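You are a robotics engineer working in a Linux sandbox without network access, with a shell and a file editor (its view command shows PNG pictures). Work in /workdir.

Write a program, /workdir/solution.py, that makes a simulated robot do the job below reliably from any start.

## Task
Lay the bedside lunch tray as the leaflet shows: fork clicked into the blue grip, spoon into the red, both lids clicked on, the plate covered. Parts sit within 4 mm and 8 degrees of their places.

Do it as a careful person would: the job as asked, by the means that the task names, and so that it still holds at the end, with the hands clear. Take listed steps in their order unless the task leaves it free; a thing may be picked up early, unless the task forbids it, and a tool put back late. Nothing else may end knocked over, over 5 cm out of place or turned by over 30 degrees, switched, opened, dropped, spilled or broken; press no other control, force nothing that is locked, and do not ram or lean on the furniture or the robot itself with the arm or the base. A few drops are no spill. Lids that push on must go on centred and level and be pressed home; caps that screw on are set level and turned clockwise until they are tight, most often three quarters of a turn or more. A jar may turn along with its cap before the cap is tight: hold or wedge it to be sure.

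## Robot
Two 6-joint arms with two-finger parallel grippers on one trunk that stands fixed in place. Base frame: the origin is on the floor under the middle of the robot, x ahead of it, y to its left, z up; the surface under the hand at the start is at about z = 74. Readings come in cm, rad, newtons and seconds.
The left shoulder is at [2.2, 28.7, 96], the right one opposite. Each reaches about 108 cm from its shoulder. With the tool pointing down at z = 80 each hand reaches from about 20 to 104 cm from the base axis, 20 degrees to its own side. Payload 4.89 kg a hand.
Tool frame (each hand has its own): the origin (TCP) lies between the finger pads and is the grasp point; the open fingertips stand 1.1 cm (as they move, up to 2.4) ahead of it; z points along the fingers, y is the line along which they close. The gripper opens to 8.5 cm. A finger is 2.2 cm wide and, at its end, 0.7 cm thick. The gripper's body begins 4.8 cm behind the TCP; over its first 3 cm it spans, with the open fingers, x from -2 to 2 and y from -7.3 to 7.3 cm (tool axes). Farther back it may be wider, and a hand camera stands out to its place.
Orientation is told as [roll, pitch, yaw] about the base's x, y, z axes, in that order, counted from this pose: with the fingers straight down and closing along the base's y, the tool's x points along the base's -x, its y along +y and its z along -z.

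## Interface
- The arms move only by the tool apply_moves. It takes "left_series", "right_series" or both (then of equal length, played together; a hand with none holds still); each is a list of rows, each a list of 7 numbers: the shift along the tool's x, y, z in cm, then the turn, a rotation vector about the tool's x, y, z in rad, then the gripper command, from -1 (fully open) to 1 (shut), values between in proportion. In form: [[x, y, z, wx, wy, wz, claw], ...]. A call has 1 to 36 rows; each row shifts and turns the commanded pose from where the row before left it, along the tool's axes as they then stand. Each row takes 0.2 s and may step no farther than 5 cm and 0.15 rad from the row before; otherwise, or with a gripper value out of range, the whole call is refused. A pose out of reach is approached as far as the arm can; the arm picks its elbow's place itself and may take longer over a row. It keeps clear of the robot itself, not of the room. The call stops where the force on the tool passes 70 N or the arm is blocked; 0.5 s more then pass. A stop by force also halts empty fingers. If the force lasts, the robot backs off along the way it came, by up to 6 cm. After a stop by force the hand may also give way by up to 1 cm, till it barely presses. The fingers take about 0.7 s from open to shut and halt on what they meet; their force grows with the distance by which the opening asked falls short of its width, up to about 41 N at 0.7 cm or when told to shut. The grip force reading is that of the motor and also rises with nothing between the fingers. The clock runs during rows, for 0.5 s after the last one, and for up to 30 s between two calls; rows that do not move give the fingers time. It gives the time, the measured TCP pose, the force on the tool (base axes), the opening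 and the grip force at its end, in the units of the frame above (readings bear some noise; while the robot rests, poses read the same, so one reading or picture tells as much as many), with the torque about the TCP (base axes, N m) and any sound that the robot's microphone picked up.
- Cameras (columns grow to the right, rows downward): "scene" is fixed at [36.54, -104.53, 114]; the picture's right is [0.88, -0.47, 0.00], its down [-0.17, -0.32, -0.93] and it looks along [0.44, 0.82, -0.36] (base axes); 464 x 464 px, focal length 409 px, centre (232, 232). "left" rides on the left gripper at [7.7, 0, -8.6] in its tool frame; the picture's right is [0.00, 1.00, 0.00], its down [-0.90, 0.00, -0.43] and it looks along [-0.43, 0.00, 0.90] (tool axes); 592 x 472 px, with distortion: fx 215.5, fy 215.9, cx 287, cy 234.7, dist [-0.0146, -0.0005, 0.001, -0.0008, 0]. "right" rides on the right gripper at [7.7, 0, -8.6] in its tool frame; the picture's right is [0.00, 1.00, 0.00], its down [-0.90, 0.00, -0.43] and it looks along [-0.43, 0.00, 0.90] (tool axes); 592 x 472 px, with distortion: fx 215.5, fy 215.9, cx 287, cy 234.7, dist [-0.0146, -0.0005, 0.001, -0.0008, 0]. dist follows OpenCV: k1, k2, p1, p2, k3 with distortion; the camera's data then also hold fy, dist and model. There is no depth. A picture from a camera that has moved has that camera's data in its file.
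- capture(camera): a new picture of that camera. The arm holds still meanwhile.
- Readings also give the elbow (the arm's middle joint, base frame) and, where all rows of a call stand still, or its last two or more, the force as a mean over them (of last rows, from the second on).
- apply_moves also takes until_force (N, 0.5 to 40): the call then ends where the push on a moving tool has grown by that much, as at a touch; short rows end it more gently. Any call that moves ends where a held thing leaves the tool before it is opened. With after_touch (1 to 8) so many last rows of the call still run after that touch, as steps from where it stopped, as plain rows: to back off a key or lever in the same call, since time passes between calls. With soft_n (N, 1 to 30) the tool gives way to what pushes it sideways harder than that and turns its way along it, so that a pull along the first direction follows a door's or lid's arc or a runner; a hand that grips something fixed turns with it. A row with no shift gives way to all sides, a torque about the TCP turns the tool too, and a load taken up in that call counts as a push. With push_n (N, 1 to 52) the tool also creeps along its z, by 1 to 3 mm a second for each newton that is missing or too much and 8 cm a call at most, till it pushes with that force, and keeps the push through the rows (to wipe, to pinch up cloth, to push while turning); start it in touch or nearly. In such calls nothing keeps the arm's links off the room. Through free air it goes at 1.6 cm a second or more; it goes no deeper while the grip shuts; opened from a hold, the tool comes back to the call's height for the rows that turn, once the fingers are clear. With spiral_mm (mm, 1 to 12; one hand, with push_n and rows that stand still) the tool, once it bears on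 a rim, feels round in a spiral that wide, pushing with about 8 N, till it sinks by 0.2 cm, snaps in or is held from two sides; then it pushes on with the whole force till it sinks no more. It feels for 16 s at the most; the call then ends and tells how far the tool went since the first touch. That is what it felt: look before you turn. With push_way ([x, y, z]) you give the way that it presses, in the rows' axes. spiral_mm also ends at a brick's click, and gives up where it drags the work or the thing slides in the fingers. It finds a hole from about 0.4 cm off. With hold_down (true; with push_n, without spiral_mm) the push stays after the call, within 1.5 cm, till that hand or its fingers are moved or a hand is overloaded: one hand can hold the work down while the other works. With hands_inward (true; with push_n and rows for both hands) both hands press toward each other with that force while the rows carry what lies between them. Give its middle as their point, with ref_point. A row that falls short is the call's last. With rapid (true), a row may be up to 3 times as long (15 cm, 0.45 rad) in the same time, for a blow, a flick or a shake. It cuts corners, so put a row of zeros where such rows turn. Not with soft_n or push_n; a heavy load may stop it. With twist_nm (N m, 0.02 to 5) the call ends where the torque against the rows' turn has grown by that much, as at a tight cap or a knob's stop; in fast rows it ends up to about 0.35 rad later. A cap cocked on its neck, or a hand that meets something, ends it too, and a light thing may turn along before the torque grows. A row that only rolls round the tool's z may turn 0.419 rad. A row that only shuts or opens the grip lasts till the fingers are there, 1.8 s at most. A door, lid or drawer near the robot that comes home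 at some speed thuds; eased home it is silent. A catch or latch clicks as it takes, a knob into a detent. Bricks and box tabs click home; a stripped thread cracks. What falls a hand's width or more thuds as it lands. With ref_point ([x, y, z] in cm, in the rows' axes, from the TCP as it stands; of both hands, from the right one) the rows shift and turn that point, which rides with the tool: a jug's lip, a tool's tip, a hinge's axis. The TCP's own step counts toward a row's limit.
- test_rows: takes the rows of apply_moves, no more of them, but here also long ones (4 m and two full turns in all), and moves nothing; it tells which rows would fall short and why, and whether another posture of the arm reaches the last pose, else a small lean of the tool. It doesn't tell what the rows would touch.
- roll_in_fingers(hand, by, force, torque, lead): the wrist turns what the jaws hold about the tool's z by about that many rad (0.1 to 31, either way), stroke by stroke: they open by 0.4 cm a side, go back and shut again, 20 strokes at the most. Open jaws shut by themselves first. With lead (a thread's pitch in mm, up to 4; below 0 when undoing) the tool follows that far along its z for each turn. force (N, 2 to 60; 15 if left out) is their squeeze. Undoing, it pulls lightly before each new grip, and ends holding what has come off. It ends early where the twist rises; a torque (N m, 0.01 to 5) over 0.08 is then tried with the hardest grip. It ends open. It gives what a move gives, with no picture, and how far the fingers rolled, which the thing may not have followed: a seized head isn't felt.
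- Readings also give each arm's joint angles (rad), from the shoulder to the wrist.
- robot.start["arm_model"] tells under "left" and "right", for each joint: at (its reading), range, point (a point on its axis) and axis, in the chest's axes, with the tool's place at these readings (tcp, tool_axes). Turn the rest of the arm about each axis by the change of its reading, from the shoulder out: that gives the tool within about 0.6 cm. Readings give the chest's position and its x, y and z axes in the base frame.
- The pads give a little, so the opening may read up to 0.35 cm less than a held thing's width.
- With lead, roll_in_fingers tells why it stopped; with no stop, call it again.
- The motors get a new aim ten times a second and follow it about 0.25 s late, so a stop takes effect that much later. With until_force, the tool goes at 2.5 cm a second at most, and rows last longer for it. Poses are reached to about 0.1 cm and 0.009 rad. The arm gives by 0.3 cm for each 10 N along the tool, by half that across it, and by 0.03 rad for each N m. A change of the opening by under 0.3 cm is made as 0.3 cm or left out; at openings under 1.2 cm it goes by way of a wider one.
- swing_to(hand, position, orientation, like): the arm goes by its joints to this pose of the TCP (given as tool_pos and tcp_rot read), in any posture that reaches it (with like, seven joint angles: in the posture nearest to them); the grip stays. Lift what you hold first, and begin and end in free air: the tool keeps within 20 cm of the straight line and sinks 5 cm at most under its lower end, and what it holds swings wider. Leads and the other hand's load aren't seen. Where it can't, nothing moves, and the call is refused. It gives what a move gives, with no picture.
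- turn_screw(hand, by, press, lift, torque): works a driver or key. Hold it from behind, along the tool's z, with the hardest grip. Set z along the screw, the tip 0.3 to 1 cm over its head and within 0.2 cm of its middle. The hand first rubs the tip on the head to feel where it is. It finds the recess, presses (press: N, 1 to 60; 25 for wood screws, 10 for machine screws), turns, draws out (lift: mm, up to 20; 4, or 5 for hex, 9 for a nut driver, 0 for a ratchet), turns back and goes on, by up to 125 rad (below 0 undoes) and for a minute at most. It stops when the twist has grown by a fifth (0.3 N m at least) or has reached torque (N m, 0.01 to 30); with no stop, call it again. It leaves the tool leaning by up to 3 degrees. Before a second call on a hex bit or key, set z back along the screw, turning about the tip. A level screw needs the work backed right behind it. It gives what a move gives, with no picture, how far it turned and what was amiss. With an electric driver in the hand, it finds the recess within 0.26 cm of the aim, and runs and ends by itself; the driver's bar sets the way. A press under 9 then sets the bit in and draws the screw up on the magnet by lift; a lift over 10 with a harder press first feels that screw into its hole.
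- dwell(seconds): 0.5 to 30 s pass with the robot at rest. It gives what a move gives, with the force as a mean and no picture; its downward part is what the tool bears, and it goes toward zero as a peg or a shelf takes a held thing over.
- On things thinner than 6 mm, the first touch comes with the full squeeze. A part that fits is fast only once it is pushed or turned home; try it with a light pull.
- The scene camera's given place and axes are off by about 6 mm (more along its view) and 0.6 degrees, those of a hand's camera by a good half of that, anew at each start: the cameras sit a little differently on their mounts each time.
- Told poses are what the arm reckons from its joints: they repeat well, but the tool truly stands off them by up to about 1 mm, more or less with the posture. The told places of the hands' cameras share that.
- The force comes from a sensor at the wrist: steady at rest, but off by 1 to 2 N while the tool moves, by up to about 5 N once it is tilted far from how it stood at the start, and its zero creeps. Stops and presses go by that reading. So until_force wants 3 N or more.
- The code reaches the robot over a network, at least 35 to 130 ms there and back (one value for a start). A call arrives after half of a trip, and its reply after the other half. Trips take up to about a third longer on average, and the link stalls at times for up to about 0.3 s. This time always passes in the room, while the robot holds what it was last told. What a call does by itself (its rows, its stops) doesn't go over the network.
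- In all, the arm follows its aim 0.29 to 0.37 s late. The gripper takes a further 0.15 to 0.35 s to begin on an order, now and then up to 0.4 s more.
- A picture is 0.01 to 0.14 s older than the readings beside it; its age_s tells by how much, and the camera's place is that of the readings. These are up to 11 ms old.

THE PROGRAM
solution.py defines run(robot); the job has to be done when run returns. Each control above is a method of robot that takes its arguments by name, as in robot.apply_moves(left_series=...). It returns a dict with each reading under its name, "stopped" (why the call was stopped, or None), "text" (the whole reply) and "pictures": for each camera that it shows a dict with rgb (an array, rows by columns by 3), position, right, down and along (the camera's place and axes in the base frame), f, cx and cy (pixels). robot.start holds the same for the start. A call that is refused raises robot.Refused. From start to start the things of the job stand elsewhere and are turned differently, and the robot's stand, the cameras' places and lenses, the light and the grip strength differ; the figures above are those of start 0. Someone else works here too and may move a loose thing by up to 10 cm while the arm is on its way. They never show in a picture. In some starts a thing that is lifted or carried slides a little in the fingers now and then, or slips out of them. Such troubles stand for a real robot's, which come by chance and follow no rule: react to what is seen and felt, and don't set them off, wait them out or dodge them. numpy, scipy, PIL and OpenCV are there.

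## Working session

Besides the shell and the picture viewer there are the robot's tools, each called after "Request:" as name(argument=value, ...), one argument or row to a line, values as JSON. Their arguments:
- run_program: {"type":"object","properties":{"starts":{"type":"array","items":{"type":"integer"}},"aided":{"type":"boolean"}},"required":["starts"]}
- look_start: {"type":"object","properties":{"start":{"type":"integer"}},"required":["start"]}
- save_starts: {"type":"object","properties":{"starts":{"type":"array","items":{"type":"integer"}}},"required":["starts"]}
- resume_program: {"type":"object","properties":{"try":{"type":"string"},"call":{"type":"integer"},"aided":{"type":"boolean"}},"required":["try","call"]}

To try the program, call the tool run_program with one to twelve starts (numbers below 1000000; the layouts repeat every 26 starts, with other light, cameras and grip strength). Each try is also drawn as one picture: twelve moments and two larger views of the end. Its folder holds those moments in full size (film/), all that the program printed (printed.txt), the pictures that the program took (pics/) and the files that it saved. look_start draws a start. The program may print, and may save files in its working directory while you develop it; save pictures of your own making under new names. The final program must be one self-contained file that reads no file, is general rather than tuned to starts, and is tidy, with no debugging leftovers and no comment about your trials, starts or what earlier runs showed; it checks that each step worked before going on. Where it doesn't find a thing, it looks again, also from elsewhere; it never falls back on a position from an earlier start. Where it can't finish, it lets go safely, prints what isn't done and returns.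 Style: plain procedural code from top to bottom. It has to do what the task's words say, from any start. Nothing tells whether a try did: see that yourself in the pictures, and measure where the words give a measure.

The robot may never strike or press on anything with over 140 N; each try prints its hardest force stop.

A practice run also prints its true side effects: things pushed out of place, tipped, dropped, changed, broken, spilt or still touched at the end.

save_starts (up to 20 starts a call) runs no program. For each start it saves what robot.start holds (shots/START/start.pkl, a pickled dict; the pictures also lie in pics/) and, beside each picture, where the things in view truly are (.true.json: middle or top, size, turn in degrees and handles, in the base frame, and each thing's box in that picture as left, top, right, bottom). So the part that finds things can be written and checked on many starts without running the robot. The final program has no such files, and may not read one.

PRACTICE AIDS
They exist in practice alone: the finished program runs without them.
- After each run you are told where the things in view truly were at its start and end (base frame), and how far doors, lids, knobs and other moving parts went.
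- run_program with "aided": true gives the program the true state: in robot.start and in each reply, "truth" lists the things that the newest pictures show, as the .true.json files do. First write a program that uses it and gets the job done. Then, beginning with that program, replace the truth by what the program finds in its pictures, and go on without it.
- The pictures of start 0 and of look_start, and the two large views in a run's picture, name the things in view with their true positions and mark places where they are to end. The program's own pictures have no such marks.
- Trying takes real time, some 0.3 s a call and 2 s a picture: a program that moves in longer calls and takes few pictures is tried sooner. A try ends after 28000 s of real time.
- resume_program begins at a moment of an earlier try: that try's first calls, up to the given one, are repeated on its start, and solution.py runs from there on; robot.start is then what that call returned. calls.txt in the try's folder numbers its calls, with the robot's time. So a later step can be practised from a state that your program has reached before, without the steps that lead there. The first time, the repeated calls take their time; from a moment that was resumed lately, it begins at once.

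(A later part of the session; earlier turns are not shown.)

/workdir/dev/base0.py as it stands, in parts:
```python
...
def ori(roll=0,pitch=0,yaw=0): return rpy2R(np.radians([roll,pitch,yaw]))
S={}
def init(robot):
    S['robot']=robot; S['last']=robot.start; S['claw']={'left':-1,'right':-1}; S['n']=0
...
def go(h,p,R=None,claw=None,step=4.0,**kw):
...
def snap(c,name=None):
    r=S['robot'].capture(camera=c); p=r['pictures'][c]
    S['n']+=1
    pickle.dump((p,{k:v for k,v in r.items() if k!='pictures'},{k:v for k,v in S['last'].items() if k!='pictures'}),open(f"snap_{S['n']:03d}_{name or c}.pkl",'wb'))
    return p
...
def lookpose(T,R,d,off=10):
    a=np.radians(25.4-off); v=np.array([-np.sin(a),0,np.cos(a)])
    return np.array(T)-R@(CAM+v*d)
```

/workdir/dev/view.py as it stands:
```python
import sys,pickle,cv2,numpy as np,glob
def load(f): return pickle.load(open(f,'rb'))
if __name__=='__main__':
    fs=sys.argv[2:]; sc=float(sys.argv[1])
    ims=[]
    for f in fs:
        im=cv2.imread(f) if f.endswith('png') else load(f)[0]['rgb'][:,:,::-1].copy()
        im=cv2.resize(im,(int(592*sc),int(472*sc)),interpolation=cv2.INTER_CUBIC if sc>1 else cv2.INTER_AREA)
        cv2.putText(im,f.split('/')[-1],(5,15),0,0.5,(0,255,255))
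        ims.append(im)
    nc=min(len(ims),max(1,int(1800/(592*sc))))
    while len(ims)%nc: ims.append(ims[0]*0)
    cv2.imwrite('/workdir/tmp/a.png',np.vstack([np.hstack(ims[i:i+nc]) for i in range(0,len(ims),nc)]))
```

Request:
run_program(
  starts=[12],
  aided=true,
)

```text
start 12: the program ran to its end; ended at 133 s after 108 calls; force stops 0; side effects: none; picture: runs/006_start12/film.png
truly, at the start (base frame, cm): bedside tray middle [61.3, -6.6, 75.5], turned -92.0 degrees; lipped plate middle [56.0, 28.0, 75.6], turned -84.0 degrees; pea soup bowl middle [89.1, -30.8, 76.3], turned 91.0 degrees; two-handled holder middle [74.8, -34.9, 76.5], turned 92.0 degrees; peach dessert pot middle [83.3, -5.1, 76.2], turned 49.0 degrees; tablet cup middle [88.2, -42.3, 75.5], turned -13.0 degrees; plate cover middle [78.9, 25.4, 76.8], turned -96.0 degrees; feeding beaker middle [54.8, -33.5, 78.6], turned -116.0 degrees; diet card middle [83.8, 8.8, 77.3], turned -113.0 degrees; weighted grip middle [61.4, 41.3, 79.0], turned -47.0 degrees; weighted grip middle [59.9, 50.7, 79.0], turned -132.0 degrees; short fork middle [60.5, -49.0, 75.8], turned 0.0 degrees; short spoon middle [65.5, -48.7, 75.5], turned 0.0 degrees; soup bowl lid middle [75.3, -50.6, 75.5], turned -20.0 degrees; spout lid middle [64.3, -36.0, 75.7], turned 53.0 degrees; cutlery rest middle [63.0, -48.3, 74.7], turned -90.0 degrees
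truly, at the end (base frame, cm): bedside tray middle [61.3, -6.6, 75.5], turned -92.0 degrees; lipped plate middle [56.0, 28.0, 75.6], turned -84.0 degrees; pea soup bowl middle [89.1, -30.8, 76.3], turned 91.0 degrees; two-handled holder middle [74.8, -34.9, 76.5], turned 92.0 degrees; peach dessert pot middle [83.3, -5.1, 76.2], turned 49.0 degrees; tablet cup middle [88.2, -42.3, 75.5], turned -13.0 degrees; plate cover middle [78.9, 25.4, 76.8], turned -96.0 degrees; feeding beaker middle [54.8, -33.5, 78.6], turned -116.0 degrees; diet card middle [83.8, 8.8, 77.3], turned -113.0 degrees; weighted grip middle [61.4, 41.3, 79.0], turned -47.0 degrees; weighted grip middle [59.9, 50.7, 79.0], turned -132.0 degrees; short fork middle [60.5, -49.0, 75.8], turned 0.0 degrees; short spoon middle [65.5, -48.7, 75.5], turned 0.0 degrees; soup bowl lid middle [75.3, -50.6, 75.5], turned -20.0 degrees; spout lid middle [64.3, -36.0, 75.7], turned 53.0 degrees; cutlery rest middle [63.0, -48.3, 74.7], turned -90.0 degrees
ics []
left go [67.98 41.35 92.  ] err [-0.06  0.   -0.06] [-0.    -0.002 -0.   ] F [-0.3, 0.4, -0.1] w 8.51 None pics []
left go [66.47 50.7  92.  ] err [ 0.04  0.06 -0.03] [-0.003  0.001 -0.002] F [0.1, -0.6, -0.3] w 8.51 None pics []
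left go [66.47 50.7  87.35] err [-0.01 -0.05  0.07] [ 0.     0.002 -0.002] F [-0.2, 0.2, 0.5] w 8.51 None pics []
left go [66.46 50.65 92.  ] err [ 0.04  0.01 -0.04] [0. 0. 0.] F [-0.3, 0.2, -0.7] w 8.51 None pics []
left go [61.91 28.   92.  ] err [ 0.1  -0.07 -0.02] [ 0.002  0.002 -0.   ] F [0.0, 0.6, 0.0] w 8.51 None pics []
left go [61.91 28.   86.32] err [-0.04  0.04  0.03] [-0.005 -0.002  0.007] F [0.0, -0.1, 0.2] w 8.51 None pics []
left go [61.87 28.04 92.  ] err [0.01 0.   0.02] [ 0.    -0.003 -0.   ] F [-0.5, 0.2, -0.9] w 8.51 None pics []
left go [84.81 25.4  92.  ] err [-0.02 -0.15 -0.09] [0.005 0.002 0.002] F [-0.2, 0.5, -0.3] w 8.51 None pics []
left go [84.81 25.4  87.32] err [0.01 0.07 0.03] [ 0.005 -0.    -0.007] F [-0.1, -0.1, -0.1] w 8.51 None pics []
left go [84.82 25.47 92.  ] err [-0.03 -0.01 -0.06] [-0.007  0.    -0.   ] F [0.1, 0.3, -0.2] w 8.51 None pics []
left go [81.76  9.66 92.  ] err [ 0.06 -0.02  0.04] [ 0.002 -0.001  0.   ] F [0.1, -0.7, -1.4] w 8.51 None pics []
left go [81.76  9.66 81.61] err [-0.01  0.05  0.04] [ 0.002 -0.001  0.   ] F [-0.2, -0.5, -0.9] w 8.51 None pics []
left go [81.75  9.71 92.  ] err [ 0.04 -0.03 -0.1 ] [0.001 0.002 0.002] F [0.0, -0.8, -2.1] w 8.51 None pics []
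left go [90.28  8.8  92.  ] err [-0.15  0.05 -0.11] [-0.007 -0.007 -0.002] F [0.2, 0.2, -0.1] w 8.51 None pics []
left go [90.28  8.8  83.34] err [ 0.06 -0.01  0.19] [ 0.     0.005 -0.002] F [-0.2, 0.0, 0.3] w 8.51 None pics []
left go [90.34  8.79 92.  ] err [-0.06  0.06 -1.9 ] [-0.002 -0.004  0.   ] F [0.3, 0.2, 0.0] w 8.51 None pics []
left go [46.8 28.  92. ] err [-0.09 -0.15  0.02] [-0.001  0.     0.001] F [-1.1, -1.0, -0.4] w 8.51 None pics []
left go [46.8  28.   82.74] err [-0.04  0.04 -0.  ] [-0.001  0.003  0.001] F [-0.4, -0.8, -0.8] w 8.51 None pics []
left go [46.76 28.04 92.  ] err [-0.03 -0.04  0.07] [ 0.    -0.002  0.002] F [-0.7, -1.0, -0.7] w 8.51 None pics []
left go [74.61 17.97 92.  ] err [ 0.06 -0.04 -0.03] [ 0.008 -0.     0.001] F [-1.7, -0.3, 0.6] w 8.51 None pics []
left go [74.61 17.97 83.52] err [ 0.06 -0.03 -0.09] [-0.001  0.002  0.001] F [-2.0, -0.6, 2.1] w 8.51 None pics []
left go [ 60  30 105] err [-0.05  0.12 -0.04] [-0.005 -0.005 -0.002] F [-0.2, 0.1, -0.5] w 8.51 None pics []
```

```bash
cd /workdir; ls runs; python3 dev/view.py 1 runs/006*/snap_00[1-9]*.pkl
```

```text
002_start1
004_start0
005_start12
006_start12
```

View /workdir/tmp/a.png

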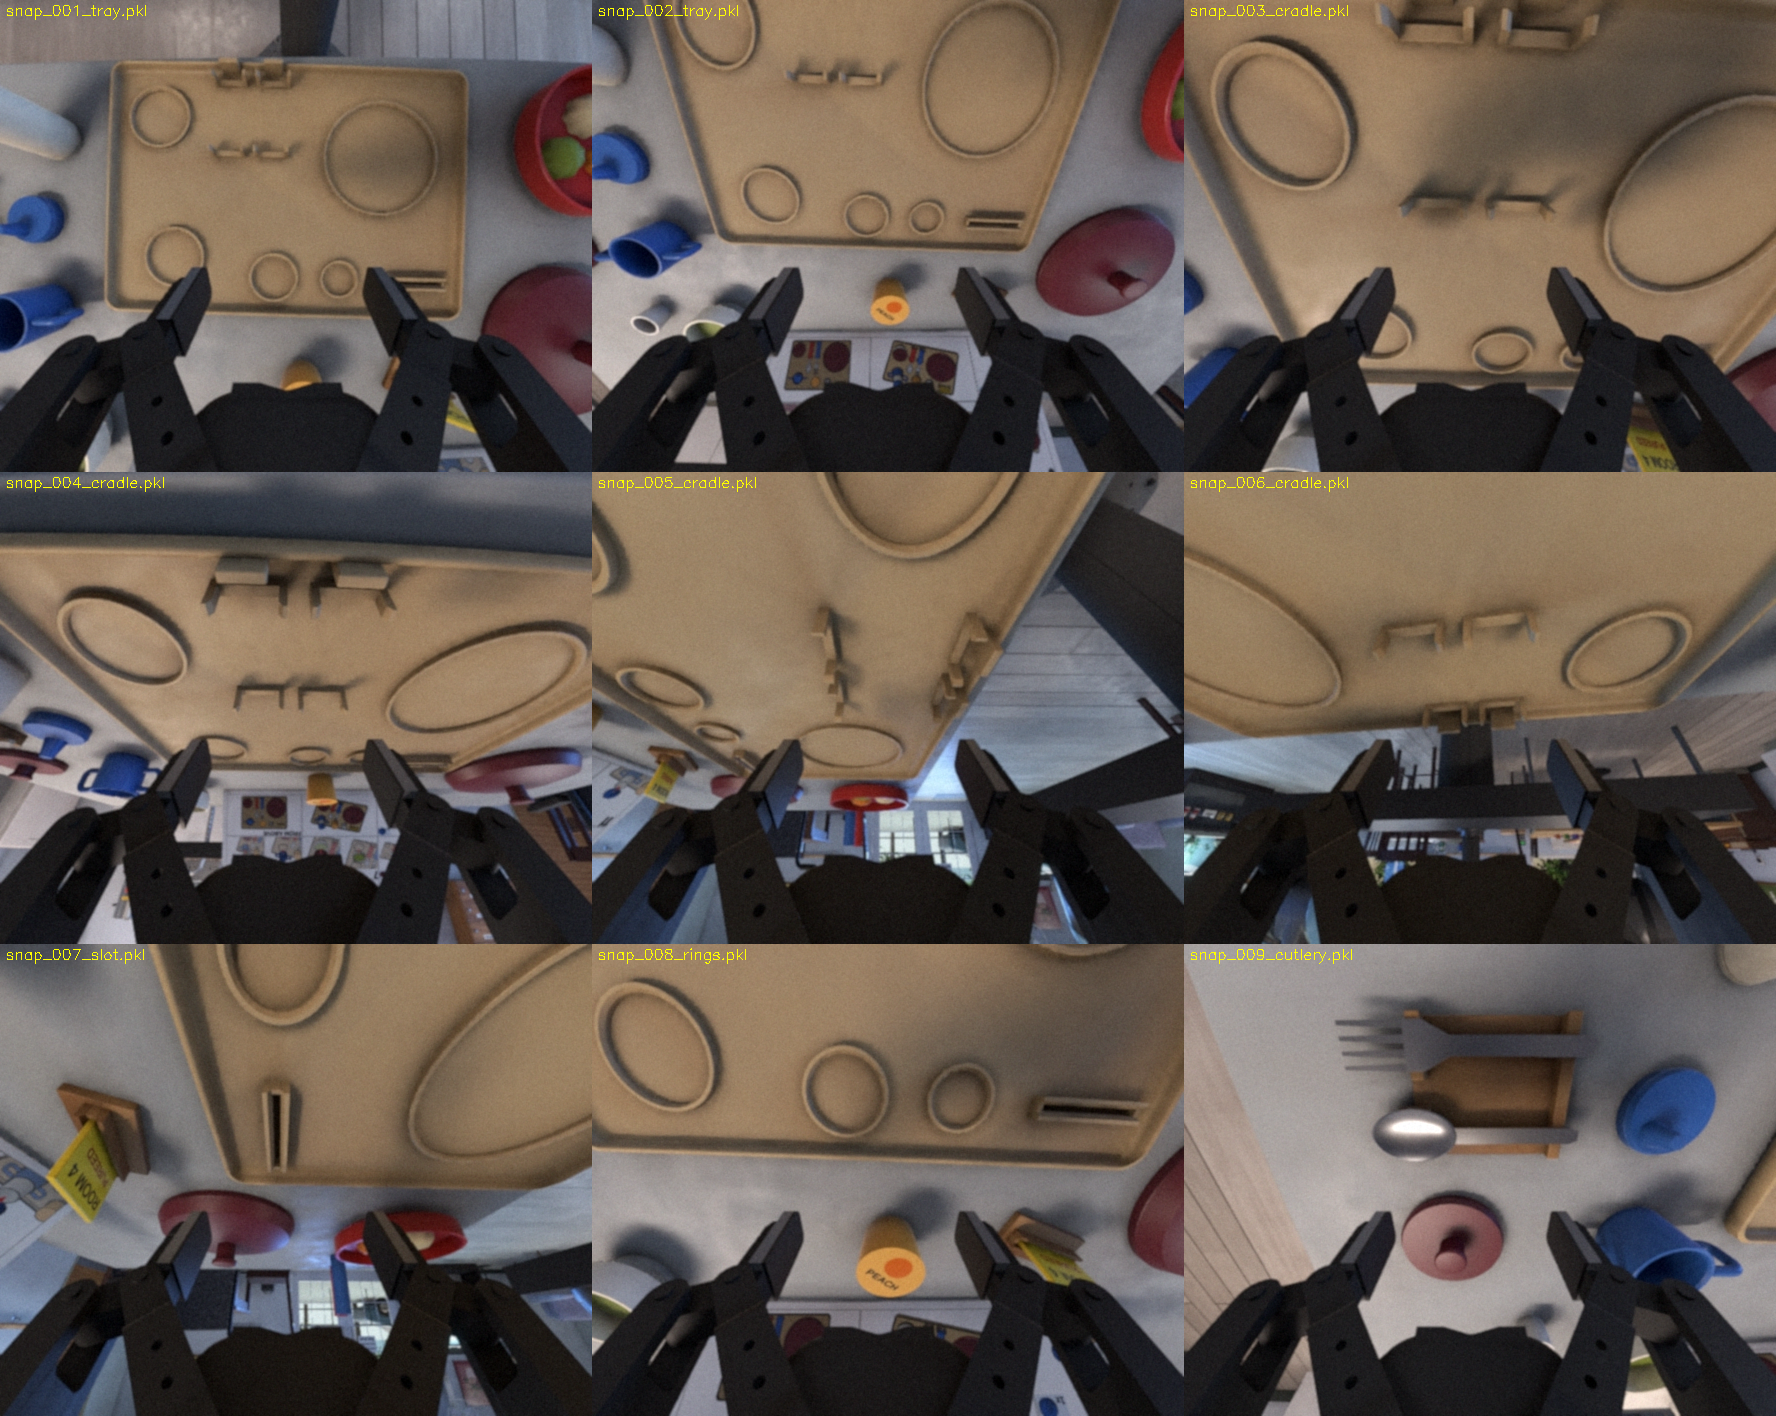

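```bash
cd /workdir; python3 - <<'E'
import sys; sys.path.insert(0,'dev')
from view import *
fs=sorted(glob.glob('runs/006_start12/snap*.pkl'))[9:]
ims=[]
for f in fs:
    im=load(f)[0]['rgb'][20:300,137:437,::-1]
    im=np.clip(cv2.resize(im,None,fx=1.2,fy=1.2,interpolation=cv2.INTER_CUBIC)*1.35,0,255).astype(np.uint8)
    cv2.putText(im,f.split('/')[-1],(5,15),0,0.5,(0,255,255)); ims.append(im)
while len(ims)%5: ims.append(ims[0]*0)
cv2.imwrite('tmp/a.png',np.vstack([np.hstack(ims[i:i+5]) for i in range(0,len(ims),5)]))
E
```

```text
(no output)
```

View /workdir/tmp/a.png

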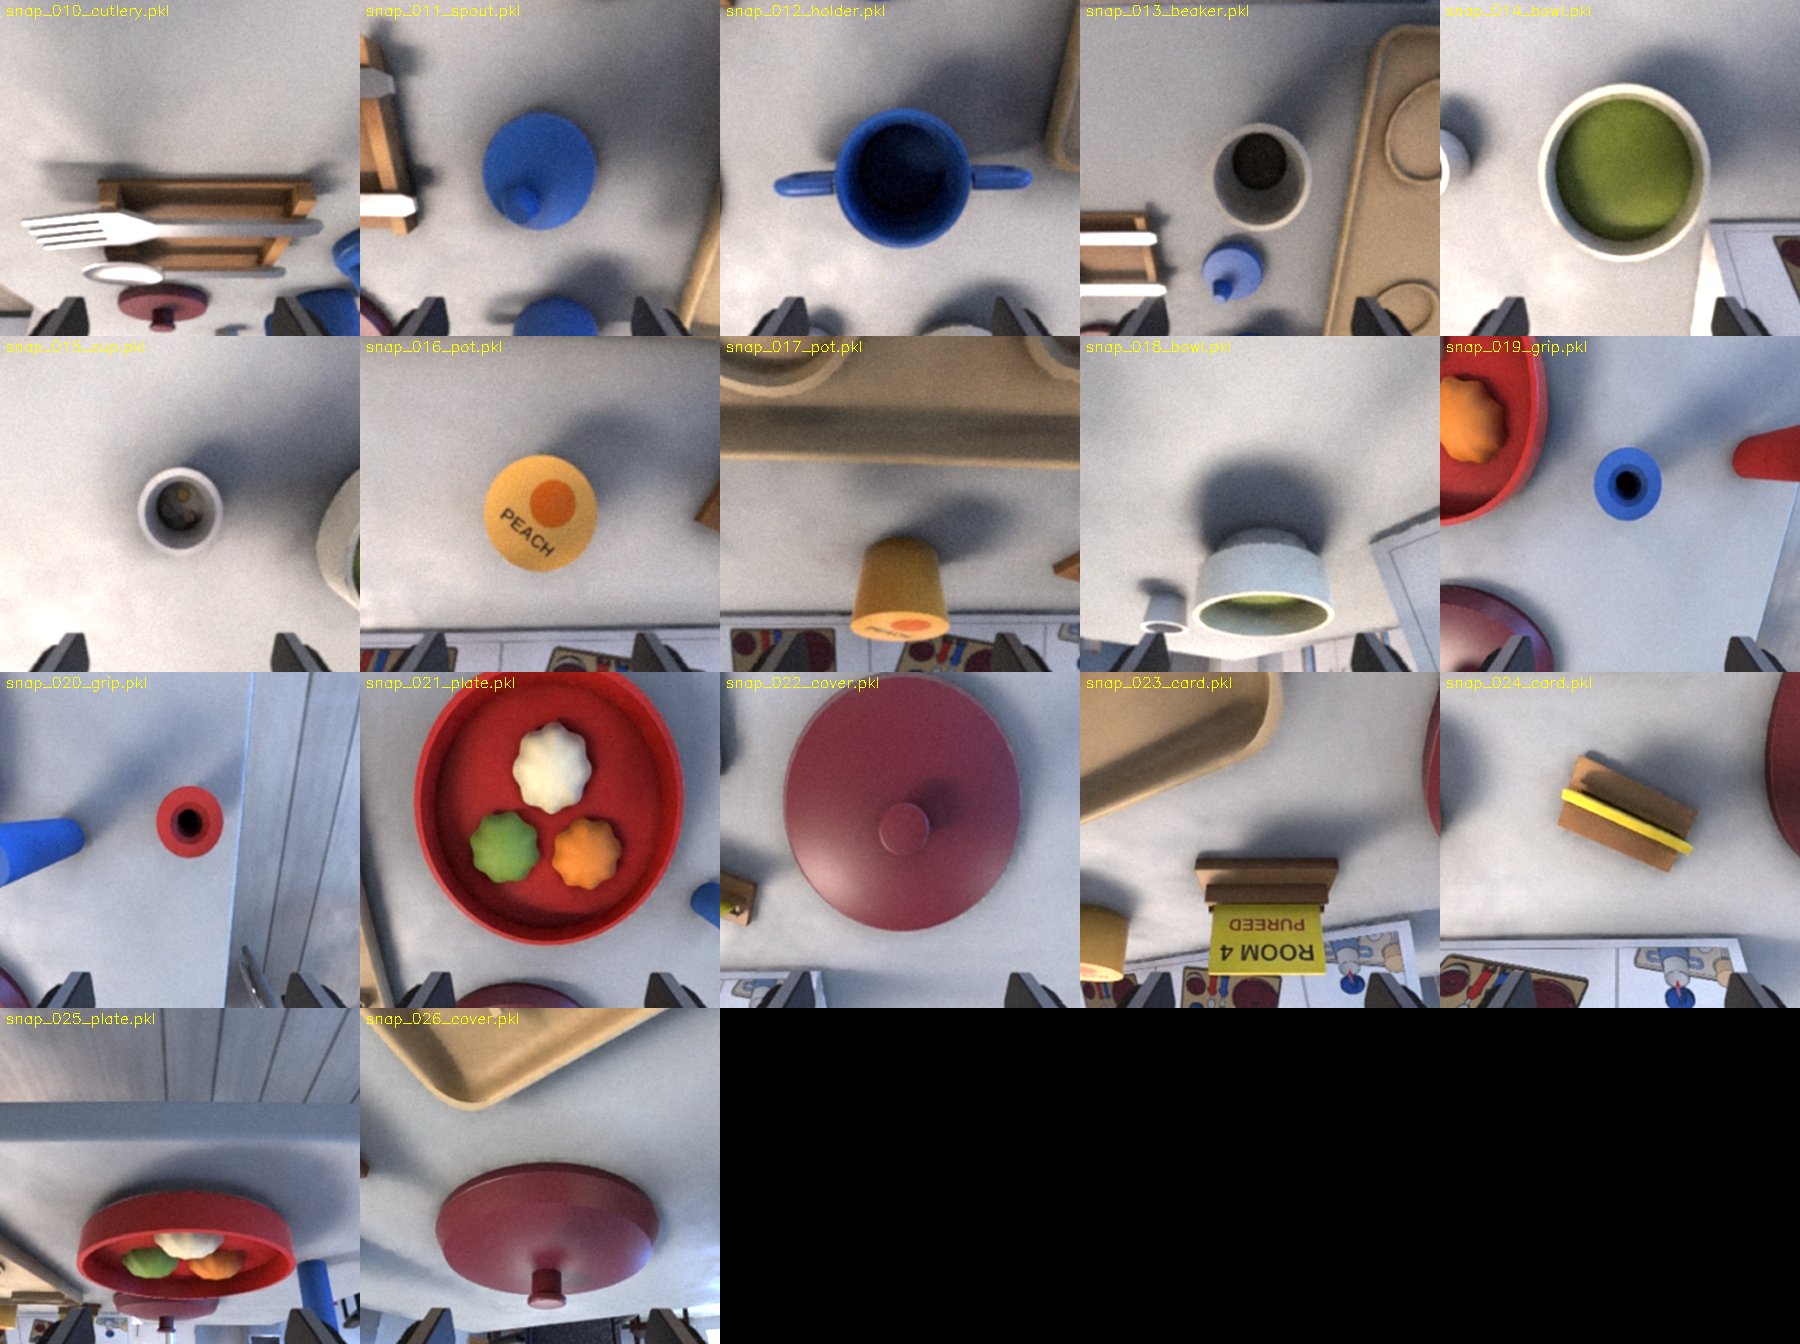

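```bash
cd /workdir; cat > dev/geo.py <<'E'
import numpy as np, cv2, pickle, glob
from scipy.spatial.transform import Rotation as Rot
def load(f): return pickle.load(open(f,'rb'))
def camof(p,mount=np.zeros(6)):
    A=np.array([p['right'],p['down'],p['along']],float).T
    U,_,V=np.linalg.svd(A); A=U@V
    return dict(c=np.array(p['position'],float)+A@mount[:3],A=A@Rot.from_rotvec(mount[3:]).as_matrix(),f=np.array([p['f'],p.get('fy',p['f'])]),o=np.array([p['cx'],p['cy']]),d=np.array(p.get('dist',[0]*5),float),rgb=p['rgb'])
def project(c,P):
    q=(np.asarray(P,float)-c['c'])@c['A']; z=np.maximum(q[...,2],1e-3)
    x=q[...,0]/z;y=q[...,1]/z; r2=np.minimum(x*x+y*y,6); k1,k2,p1,p2,k3=c['d']
    g=1+r2*(k1+r2*(k2+r2*k3))
    return np.stack([x*g+2*p1*x*y+p2*(r2+2*x*x),y*g+p1*(r2+2*y*y)+2*p2*x*y],-1)*c['f']+c['o']
def rays(c,uv):
    t=(np.asarray(uv,float)-c['o'])/c['f']; x,y=t[...,0].copy(),t[...,1].copy(); k1,k2,p1,p2,k3=c['d']
    for _ in range(8):
        r2=x*x+y*y; g=1+r2*(k1+r2*(k2+r2*k3))
        x,y=(t[...,0]-2*p1*x*y-p2*(r2+2*x*x))/g,(t[...,1]-p1*(r2+2*y*y)-2*p2*x*y)/g
    return np.stack([x,y,np.ones_like(x)],-1)@c['A'].T
def onplane(c,uv,z):
    r=rays(c,uv); return c['c']+r*((z-c['c'][2])/r[...,2])[...,None]
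def frame(x,y,yaw,z=74):
    return np.array([x,y,z],float),Rot.from_euler('z',yaw,degrees=True).as_matrix()
def ortho(c,fr,z,xr,yr,res=20,grid=True,gain=1.3):
    xs=np.arange(xr[0],xr[1],1/res); ys=np.arange(yr[1],yr[0],-1/res)
    X,Y=np.meshgrid(xs,ys); P=np.stack([X,Y,0*X+z],-1)@fr[1].T+fr[0]
    uv=project(c,P).astype(np.float32)
    im=cv2.remap(c['rgb'][:,:,::-1],uv[...,0],uv[...,1],cv2.INTER_CUBIC)
    im=np.clip(im*gain,0,255).astype(np.uint8)
    if grid:
        for x in range(int(np.ceil(xr[0])),int(xr[1])+1):
            for y in range(int(np.ceil(yr[0])),int(yr[1])+1):
                cv2.circle(im,(int(round((x-xr[0])*res)),int(round((yr[1]-y)*res))),1,(255,255,0) if (x%5 or y%5) else (0,0,255),-1)
            if x%(2 if res<35 else 1)==0: cv2.putText(im,str(x),(int((x-xr[0])*res)-5,12),0,0.4,(0,255,0))
        for y in range(int(np.ceil(yr[0])),int(yr[1])+1):
            if y%(2 if res<35 else 1)==0: cv2.putText(im,str(y),(0,int((yr[1]-y)*res)+4),0,0.4,(0,255,0))
    return im
E
python3 - <<'E'
import sys; sys.path.insert(0,'dev')
from geo import *
fs=sorted(glob.glob('runs/006_start12/snap*.pkl'))
p,r,l=load(fs[0]); print({k:v for k,v in p.items() if k!='rgb'}); print(r['truth'][:2]); print(l['right_tool_pos'],l['right_tcp_rot'])
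c=camof(p)
cv2.imwrite('tmp/a.png',ortho(c,frame(61.3,-6.6,-92),0.9,(-22,22),(-16,16),36))
E
```

```text
{'position': array([65.88, -6.68, 99.62]), 'right': array([ 0.0049,  1.    , -0.0027]), 'down': array([ 1.    , -0.0049,  0.0023]), 'along': array([ 0.0022, -0.0027, -1.    ]), 'f': 215.5, 'cx': 287.0, 'cy': 234.7, 'fy': 215.9, 'dist': array([-0.0146, -0.0005,  0.001 , -0.0008,  0.    ]), 'model': 'radial', 'age_s': 0.026}
[{'name': 'bedside tray', 'centre': [61.3, -6.6, 75.5], 'size': [40.0, 28.0, 2.9], 'yaw': -92.0, 'tilt': 0, 'foot_top_z': [74.0, 76.9]}, {'name': 'lipped plate', 'centre': [56.0, 28.0, 75.6], 'size': [16.6, 16.6, 3.2], 'yaw': -84.0, 'tilt': 0, 'foot_top_z': [74.0, 77.2]}]
[69.11, -6.59, 88.65] [0.0, 0.443, -0.005]
```

View /workdir/tmp/a.png

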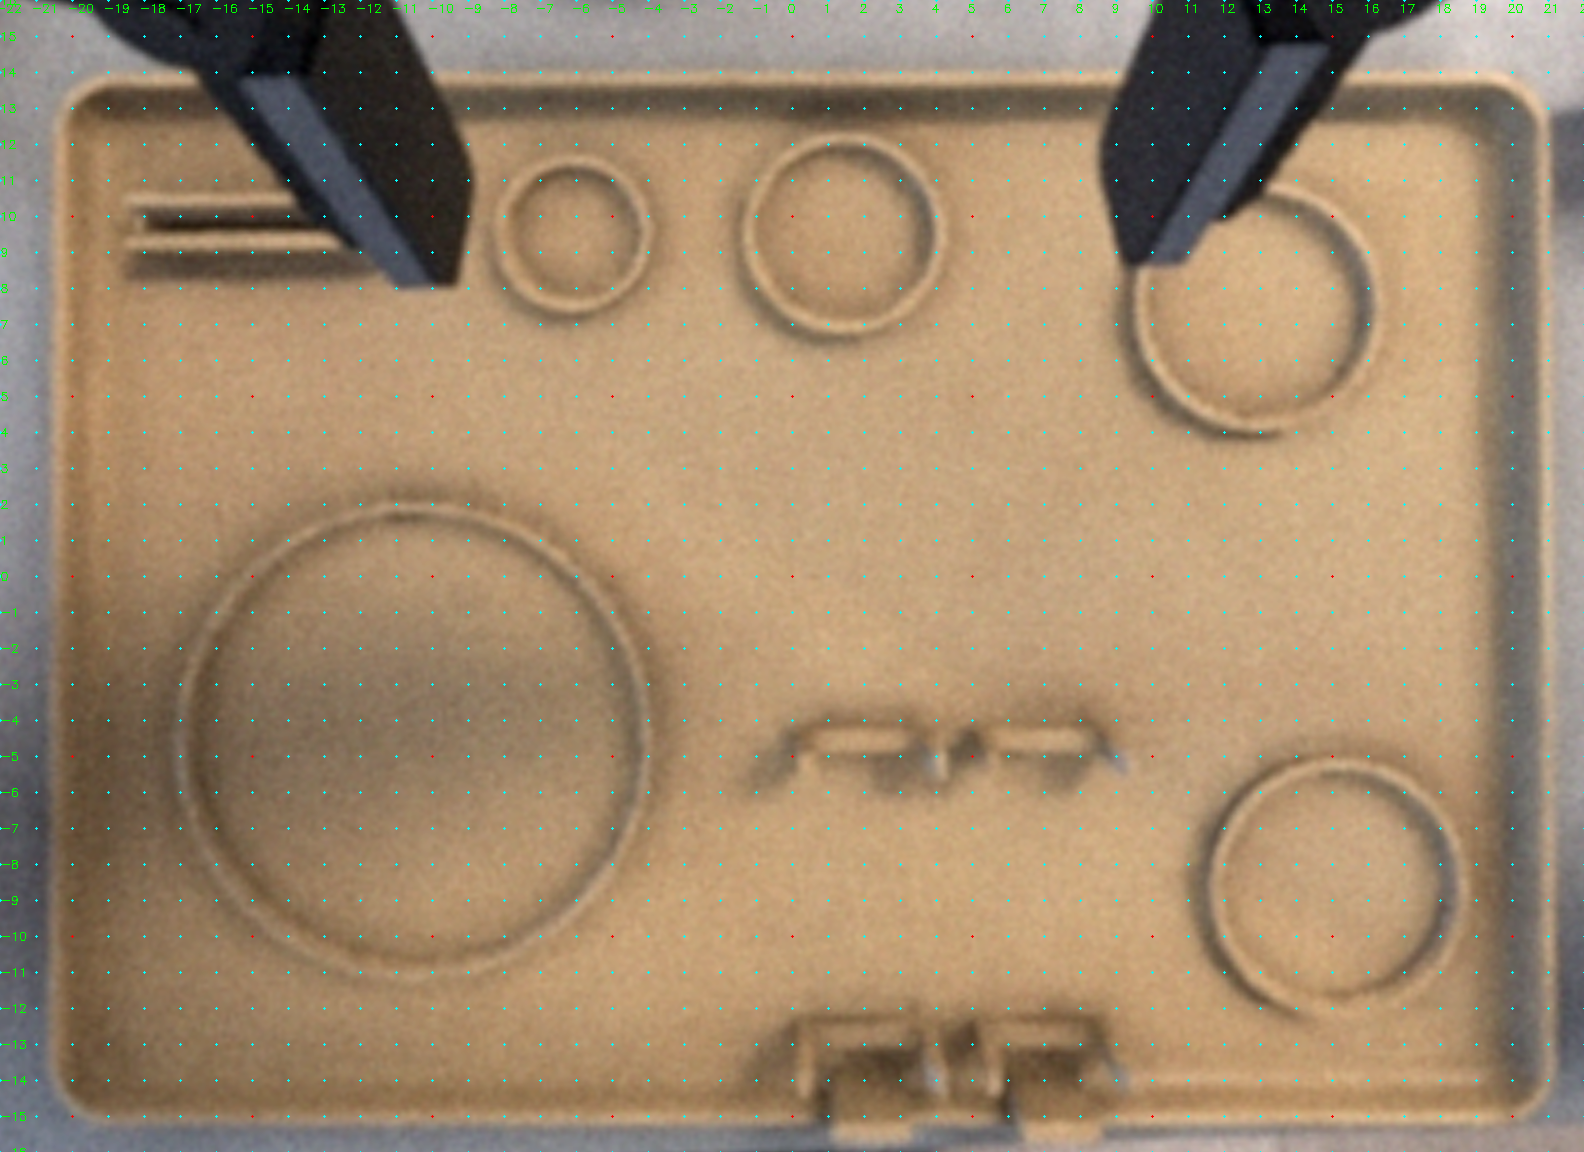

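```bash
cd /workdir; cat >> dev/view.py <<'E'
def crop(f,x0,y0,w,h,sc,gain=1.3):
    im=load(f)[0]['rgb'][y0:y0+h,x0:x0+w,::-1] if isinstance(f,str) else f[y0:y0+h,x0:x0+w,::-1]
    return np.clip(cv2.resize(im,None,fx=sc,fy=sc,interpolation=cv2.INTER_CUBIC)*gain,0,255).astype(np.uint8)
def grid(ims,nc,out='/workdir/tmp/a.png'):
    ims=list(ims)
    H=max(i.shape[0] for i in ims);W=max(i.shape[1] for i in ims)
    ims=[cv2.copyMakeBorder(i,0,H-i.shape[0],0,W-i.shape[1],0) for i in ims]
    while len(ims)%nc: ims.append(ims[0]*0)
    cv2.imwrite(out,np.vstack([np.hstack(ims[i:i+nc]) for i in range(0,len(ims),nc)]))
E
python3 - <<'E'
import sys; sys.path.insert(0,'dev')
from view import *
fs=sorted(glob.glob('runs/006_start12/snap*.pkl'))
grid([crop(fs[3],180,60,240,190,3),crop(fs[4],190,110,240,190,3),crop(fs[5],170,110,240,190,3),crop(fs[8],140,40,280,190,2.57)],2)
E
```

```text
(no output)
```

View /workdir/tmp/a.png

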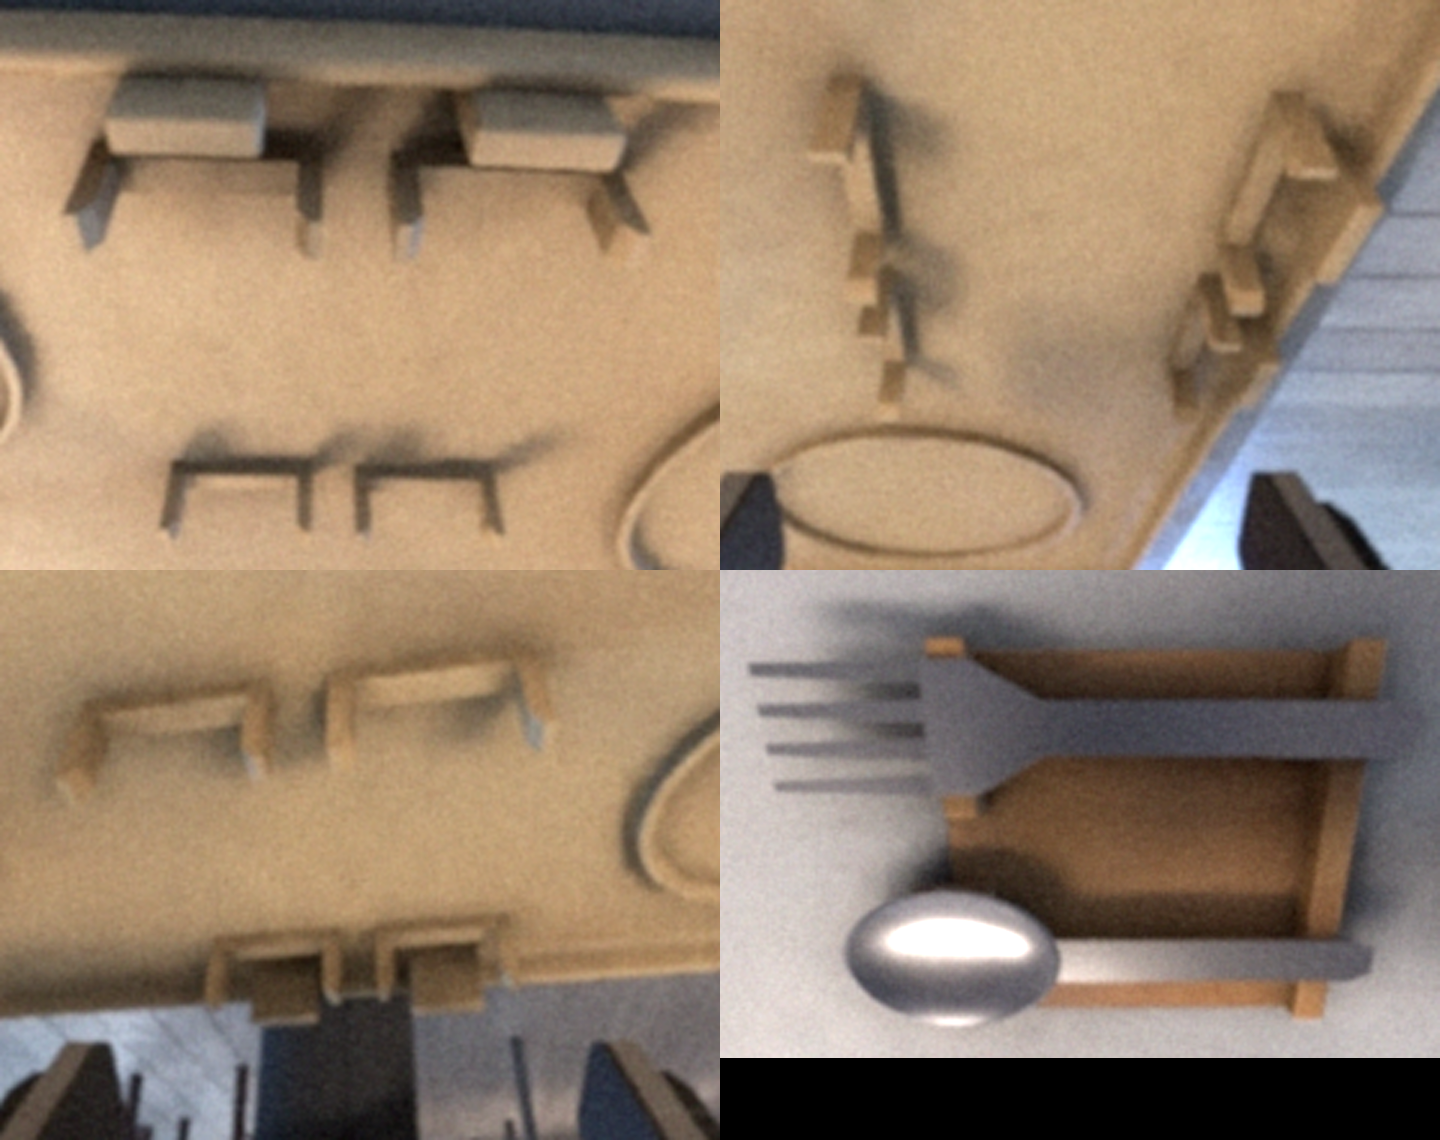

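```bash
cd /workdir; python3 - <<'E'
import pickle,numpy as np
for s in (0,3,7,12,20):
    d=pickle.load(open(f'shots/{s}/start.pkl','rb'))
    for h in('left','right'):
        m=d['arm_model'][h]; P=np.array(m['point'])
        print(s,h,P[0],np.round([np.linalg.norm(P[i+1]-P[i]) for i in range(6)],2),np.round(np.linalg.norm(P[6]-m['tcp']),2),d['chest position'],{k:d['pictures'][h][k] for k in('f','cx','cy','fy','dist')},d['pictures'][h]['rgb'].shape)
E
cat dev/base0.py > solution.py; cat >> solution.py <<'E'
def run(robot):
    init(robot)
    def view(h,T,R,d,name,off=10):
        p=lookpose(T,R,d,off)
        go(h,p,R); snap(h,name)
    def mv(rows,**kw):
        r=S['last']=robot.apply_moves(right_series=rows,**kw); print(rows[0],len(rows),r['t'],r['right_tool_pos'],r['right_tcp_rot'],r['right_grip_width'],r['right_grip_force'])
    go('left',[54,45,105])
    go('right',[60,-20,95],ori())
    for i in range(4): mv([[0,0,0,0,0,0,-1]])
    for i in range(4): mv([[0.05,0,0,0,0,0,-1]])
    for i in range(4): mv([[0,0.02,0,0,0,0,-1]])
    for i in range(4): mv([[0,0,0.1,0,0,0,-1]])
    for i in range(4): mv([[0,0,0,0.003,0,0,-1]])
    for i in range(3):
        mv([[0,0,2,0,0,0,-1]]); mv([[0,0,-2,0,0,0,-1]])
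    for i in range(5): go('right',[62,-20,95],ori())
    for c in(-0.75,-0.5,-0.25,0,0.25,0.5,0.75,0.9,1,0.9,0.75,0.5,0,-1): mv([[0,0,0,0,0,0,c]])
    T=[61.3,-6.6,74]
    for h,s in(('right',1),('left',-1)):
        view(h,T,ori(0,0,0),30,'cal',20)
        view(h,T,ori(0,0,90*s),30,'cal',20)
        view(h,T,ori(0,0,170*s),30,'cal',20)
        view(h,T,ori(0,0,170*s),20,'cal',20)
        view(h,T,ori(0,-20,90*s),28,'cal',15)
        view(h,T,ori(0,-20,0),28,'cal',15)
        view(h,T,ori(0,0,0),20,'cal',20)
        view(h,T,ori(0,0,-60*s),28,'cal',20)
        go(h,[54,-45*s,105],ori())
E
```

```text
0 left [ 6. 42.  0.] [13.8   0.   44.47 39.2  12.7  14.15] 14.2 [0.0, 0.01, 95.99] {'f': 215.5, 'cx': 287.0, 'cy': 234.7, 'fy': 215.9, 'dist': array([-0.0146, -0.0005,  0.001 , -0.0008,  0.    ])} (472, 592, 3)
0 right [  6. -42.   0.] [13.8   0.   44.47 39.19 12.7  14.14] 14.21 [0.0, 0.01, 95.99] {'f': 215.5, 'cx': 287.0, 'cy': 234.7, 'fy': 215.9, 'dist': array([-0.0146, -0.0005,  0.001 , -0.0008,  0.    ])} (472, 592, 3)
3 left [ 6. 42.  0.] [13.8   0.   44.48 39.2  12.7  14.13] 14.21 [-0.0, -0.01, 95.99] {'f': 215.5, 'cx': 287.0, 'cy': 234.7, 'fy': 215.9, 'dist': array([-0.0146, -0.0005,  0.001 , -0.0008,  0.    ])} (472, 592, 3)
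3 right [  6. -42.   0.] [13.8   0.   44.48 39.2  12.7  14.14] 14.2 [-0.0, -0.01, 95.99] {'f': 215.5, 'cx': 287.0, 'cy': 234.7, 'fy': 215.9, 'dist': array([-0.0146, -0.0005,  0.001 , -0.0008,  0.    ])} (472, 592, 3)
7 left [ 6. 42.  0.] [13.8   0.   44.47 39.19 12.7  14.15] 14.2 [-0.02, -0.0, 96.0] {'f': 215.5, 'cx': 287.0, 'cy': 234.7, 'fy': 215.9, 'dist': array([-0.0146, -0.0005,  0.001 , -0.0008,  0.    ])} (472, 592, 3)
7 right [  6. -42.   0.] [13.8   0.   44.48 39.21 12.7  14.14] 14.2 [-0.02, -0.0, 96.0] {'f': 215.5, 'cx': 287.0, 'cy': 234.7, 'fy': 215.9, 'dist': array([-0.0146, -0.0005,  0.001 , -0.0008,  0.    ])} (472, 592, 3)
12 left [ 6. 42.  0.] [13.8   0.   44.47 39.2  12.71 14.15] 14.2 [0.0, -0.01, 96.01] {'f': 215.5, 'cx': 287.0, 'cy': 234.7, 'fy': 215.9, 'dist': array([-0.0146, -0.0005,  0.001 , -0.0008,  0.    ])} (472, 592, 3)
12 right [  6. -42.   0.] [13.8   0.   44.47 39.2  12.7  14.14] 14.21 [0.0, -0.01, 96.01] {'f': 215.5, 'cx': 287.0, 'cy': 234.7, 'fy': 215.9, 'dist': array([-0.0146, -0.0005,  0.001 , -0.0008,  0.    ])} (472, 592, 3)
20 left [ 6. 42.  0.] [13.8   0.   44.48 39.2  12.7  14.14] 14.21 [0.01, -0.02, 96.0] {'f': 215.5, 'cx': 287.0, 'cy': 234.7, 'fy': 215.9, 'dist': array([-0.0146, -0.0005,  0.001 , -0.0008,  0.    ])} (472, 592, 3)
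20 right [  6. -42.   0.] [13.8   0.   44.48 39.2  12.71 14.14] 14.2 [0.01, -0.02, 96.0] {'f': 215.5, 'cx': 287.0, 'cy': 234.7, 'fy': 215.9, 'dist': array([-0.0146, -0.0005,  0.001 , -0.0008,  0.    ])} (472, 592, 3)
```

Request:
run_program(
  starts=[12],
)

```text
start 12: the program ran to its end; ended at 96 s after 81 calls; force stops 0; side effects: none; picture: runs/007_start12/film.png
truly, at the start (base frame, cm): bedside tray middle [61.3, -6.6, 75.5], turned -92.0 degrees; lipped plate middle [56.0, 28.0, 75.6], turned -84.0 degrees; pea soup bowl middle [89.1, -30.8, 76.3], turned 91.0 degrees; two-handled holder middle [74.8, -34.9, 76.5], turned 92.0 degrees; peach dessert pot middle [83.3, -5.1, 76.2], turned 49.0 degrees; tablet cup middle [88.2, -42.3, 75.5], turned -13.0 degrees; plate cover middle [78.9, 25.4, 76.8], turned -96.0 degrees; feeding beaker middle [54.8, -33.5, 78.6], turned -116.0 degrees; diet card middle [83.8, 8.8, 77.3], turned -113.0 degrees; weighted grip middle [61.4, 41.3, 79.0], turned -47.0 degrees; weighted grip middle [59.9, 50.7, 79.0], turned -132.0 degrees; short fork middle [60.5, -49.0, 75.8], turned 0.0 degrees; short spoon middle [65.5, -48.7, 75.5], turned 0.0 degrees; soup bowl lid middle [75.3, -50.6, 75.5], turned -20.0 degrees; spout lid middle [64.3, -36.0, 75.7], turned 53.0 degrees; cutlery rest middle [63.0, -48.3, 74.7], turned -90.0 degrees
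truly, at the end (base frame, cm): bedside tray middle [61.3, -6.6, 75.5], turned -92.0 degrees; lipped plate middle [56.0, 28.0, 75.6], turned -84.0 degrees; pea soup bowl middle [89.1, -30.8, 76.3], turned 91.0 degrees; two-handled holder middle [74.8, -34.9, 76.5], turned 92.0 degrees; peach dessert pot middle [83.3, -5.1, 76.2], turned 49.0 degrees; tablet cup middle [88.2, -42.3, 75.5], turned -13.0 degrees; plate cover middle [78.9, 25.4, 76.8], turned -96.0 degrees; feeding beaker middle [54.8, -33.5, 78.6], turned -116.0 degrees; diet card middle [83.8, 8.8, 77.3], turned -113.0 degrees; weighted grip middle [61.4, 41.3, 79.0], turned -47.0 degrees; weighted grip middle [59.9, 50.7, 79.0], turned -132.0 degrees; short fork middle [60.5, -49.0, 75.8], turned 0.0 degrees; short spoon middle [65.5, -48.7, 75.5], turned 0.0 degrees; soup bowl lid middle [75.3, -50.6, 75.5], turned -20.0 degrees; spout lid middle [64.3, -36.0, 75.7], turned 53.0 degrees; cutlery rest middle [63.0, -48.3, 74.7], turned -90.0 degrees
] 0.43 0.0
[0, 0, 0, 0, 0, 0, 1] 1 42.6 [61.99, -19.99, 95.02] [0.0, 0.0, 0.0] 0.0 22.3
[0, 0, 0, 0, 0, 0, 0.9] 1 43.9 [61.99, -19.99, 95.02] [0.0, 0.0, 0.0] 0.4 0.1
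[0, 0, 0, 0, 0, 0, 0.75] 1 45.2 [61.99, -19.99, 95.02] [0.0, 0.0, 0.0] 1.08 0.0
[0, 0, 0, 0, 0, 0, 0.5] 1 46.5 [61.99, -19.99, 95.01] [0.0, 0.0, 0.0] 2.09 0.0
[0, 0, 0, 0, 0, 0, 0] 1 47.7 [61.99, -19.99, 95.01] [0.0, 0.0, 0.0] 4.28 0.0
[0, 0, 0, 0, 0, 0, -1] 1 49.9 [61.99, -19.99, 95.02] [0.0, 0.0, 0.0] 8.51 0.1
right go [66.18 -6.6  95.27] err [0.06 0.06 0.  ] [-0.004  0.002  0.   ] F [-0.1, 0.3, 0.1] w 8.51 None pics []
right go [61.3  -1.72 95.27] err [-0.06 -0.08 -0.04] [-0.    -0.003 -0.002] F [-0.1, 0.4, 0.3] w 8.51 None pics []
right go [56.5  -5.75 95.27] err [0.03 0.   0.03] [0.003 0.    0.003] F [0.6, 0.8, 0.0] w 8.51 None pics []
right go [55.57 -5.59 85.31] err [ 0.08  0.03 -0.03] [0.001 0.003 0.004] F [0.5, 0.4, 0.0] w 8.51 None pics []
right go [ 61.3  -10.59  92.7 ] err [-0.08 -0.07  0.04] [ 0.002  0.004 -0.006] F [-0.2, 0.5, 0.2] w 8.51 None pics []
right go [57.31 -6.6  92.7 ] err [-0.05  0.   -0.06] [ 0.002 -0.007  0.001] F [0.8, -1.0, 0.2] w 8.51 None pics []
right go [67.12 -6.6  85.31] err [ 0.04  0.02 -0.04] [-0.003 -0.     0.002] F [-0.2, 0.1, 0.6] w 8.51 None pics []
right go [ 63.83 -10.99  93.28] err [0.04 0.01 0.01] [-0.002  0.003 -0.002] F [0.2, 0.5, 0.0] w 8.51 None pics []
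right go [ 54 -45 105] err [-0.07 -0.12 -0.1 ] [ 0.009 -0.005  0.   ] F [0.0, 0.4, 0.8] w 8.51 None pics []
left go [66.18 -6.6  95.27] err [-0.06 -0.04 -0.08] [ 0.002  0.002 -0.   ] F [0.0, 0.1, 0.3] w 8.51 None pics []
left go [ 61.3  -11.48  95.27] err [0.08 0.11 0.04] [ 0.     0.    -0.003] F [0.2, 0.4, -0.2] w 8.51 None pics []
left go [56.5  -7.45 95.27] err [-0.12 -0.04  0.05] [0.001 0.003 0.   ] F [0.4, 0.0, -0.4] w 8.51 None pics []
left go [55.57 -7.61 85.31] err [ 0.1   0.   -0.04] [-0.003 -0.004  0.002] F [0.0, 0.2, -0.2] w 8.51 None pics []
left go [61.3  -2.61 92.7 ] err [-0.03 -0.    0.02] [ 0.002 -0.005  0.002] F [0.3, -0.1, -1.4] w 8.51 None pics []
left go [57.31 -6.6  92.7 ] err [0.06 0.01 0.05] [ 0.     0.005 -0.004] F [-1.0, 0.2, -0.7] w 8.51 None pics []
left go [67.12 -6.6  85.31] err [-0.07  0.07 -0.02] [0. 0. 0.] F [-0.6, -0.4, -0.2] w 8.51 None pics []
left go [63.83 -2.21 93.28] err [-0.01 -0.04  0.03] [ 0.    -0.004  0.006] F [-0.2, 0.0, -0.1] w 8.51 None pics []
left go [ 54  45 105] err [0.08 0.05 0.06] [-0.002  0.002  0.   ] F [-0.3, -0.3, 0.0] w 8.51 None pics []
```

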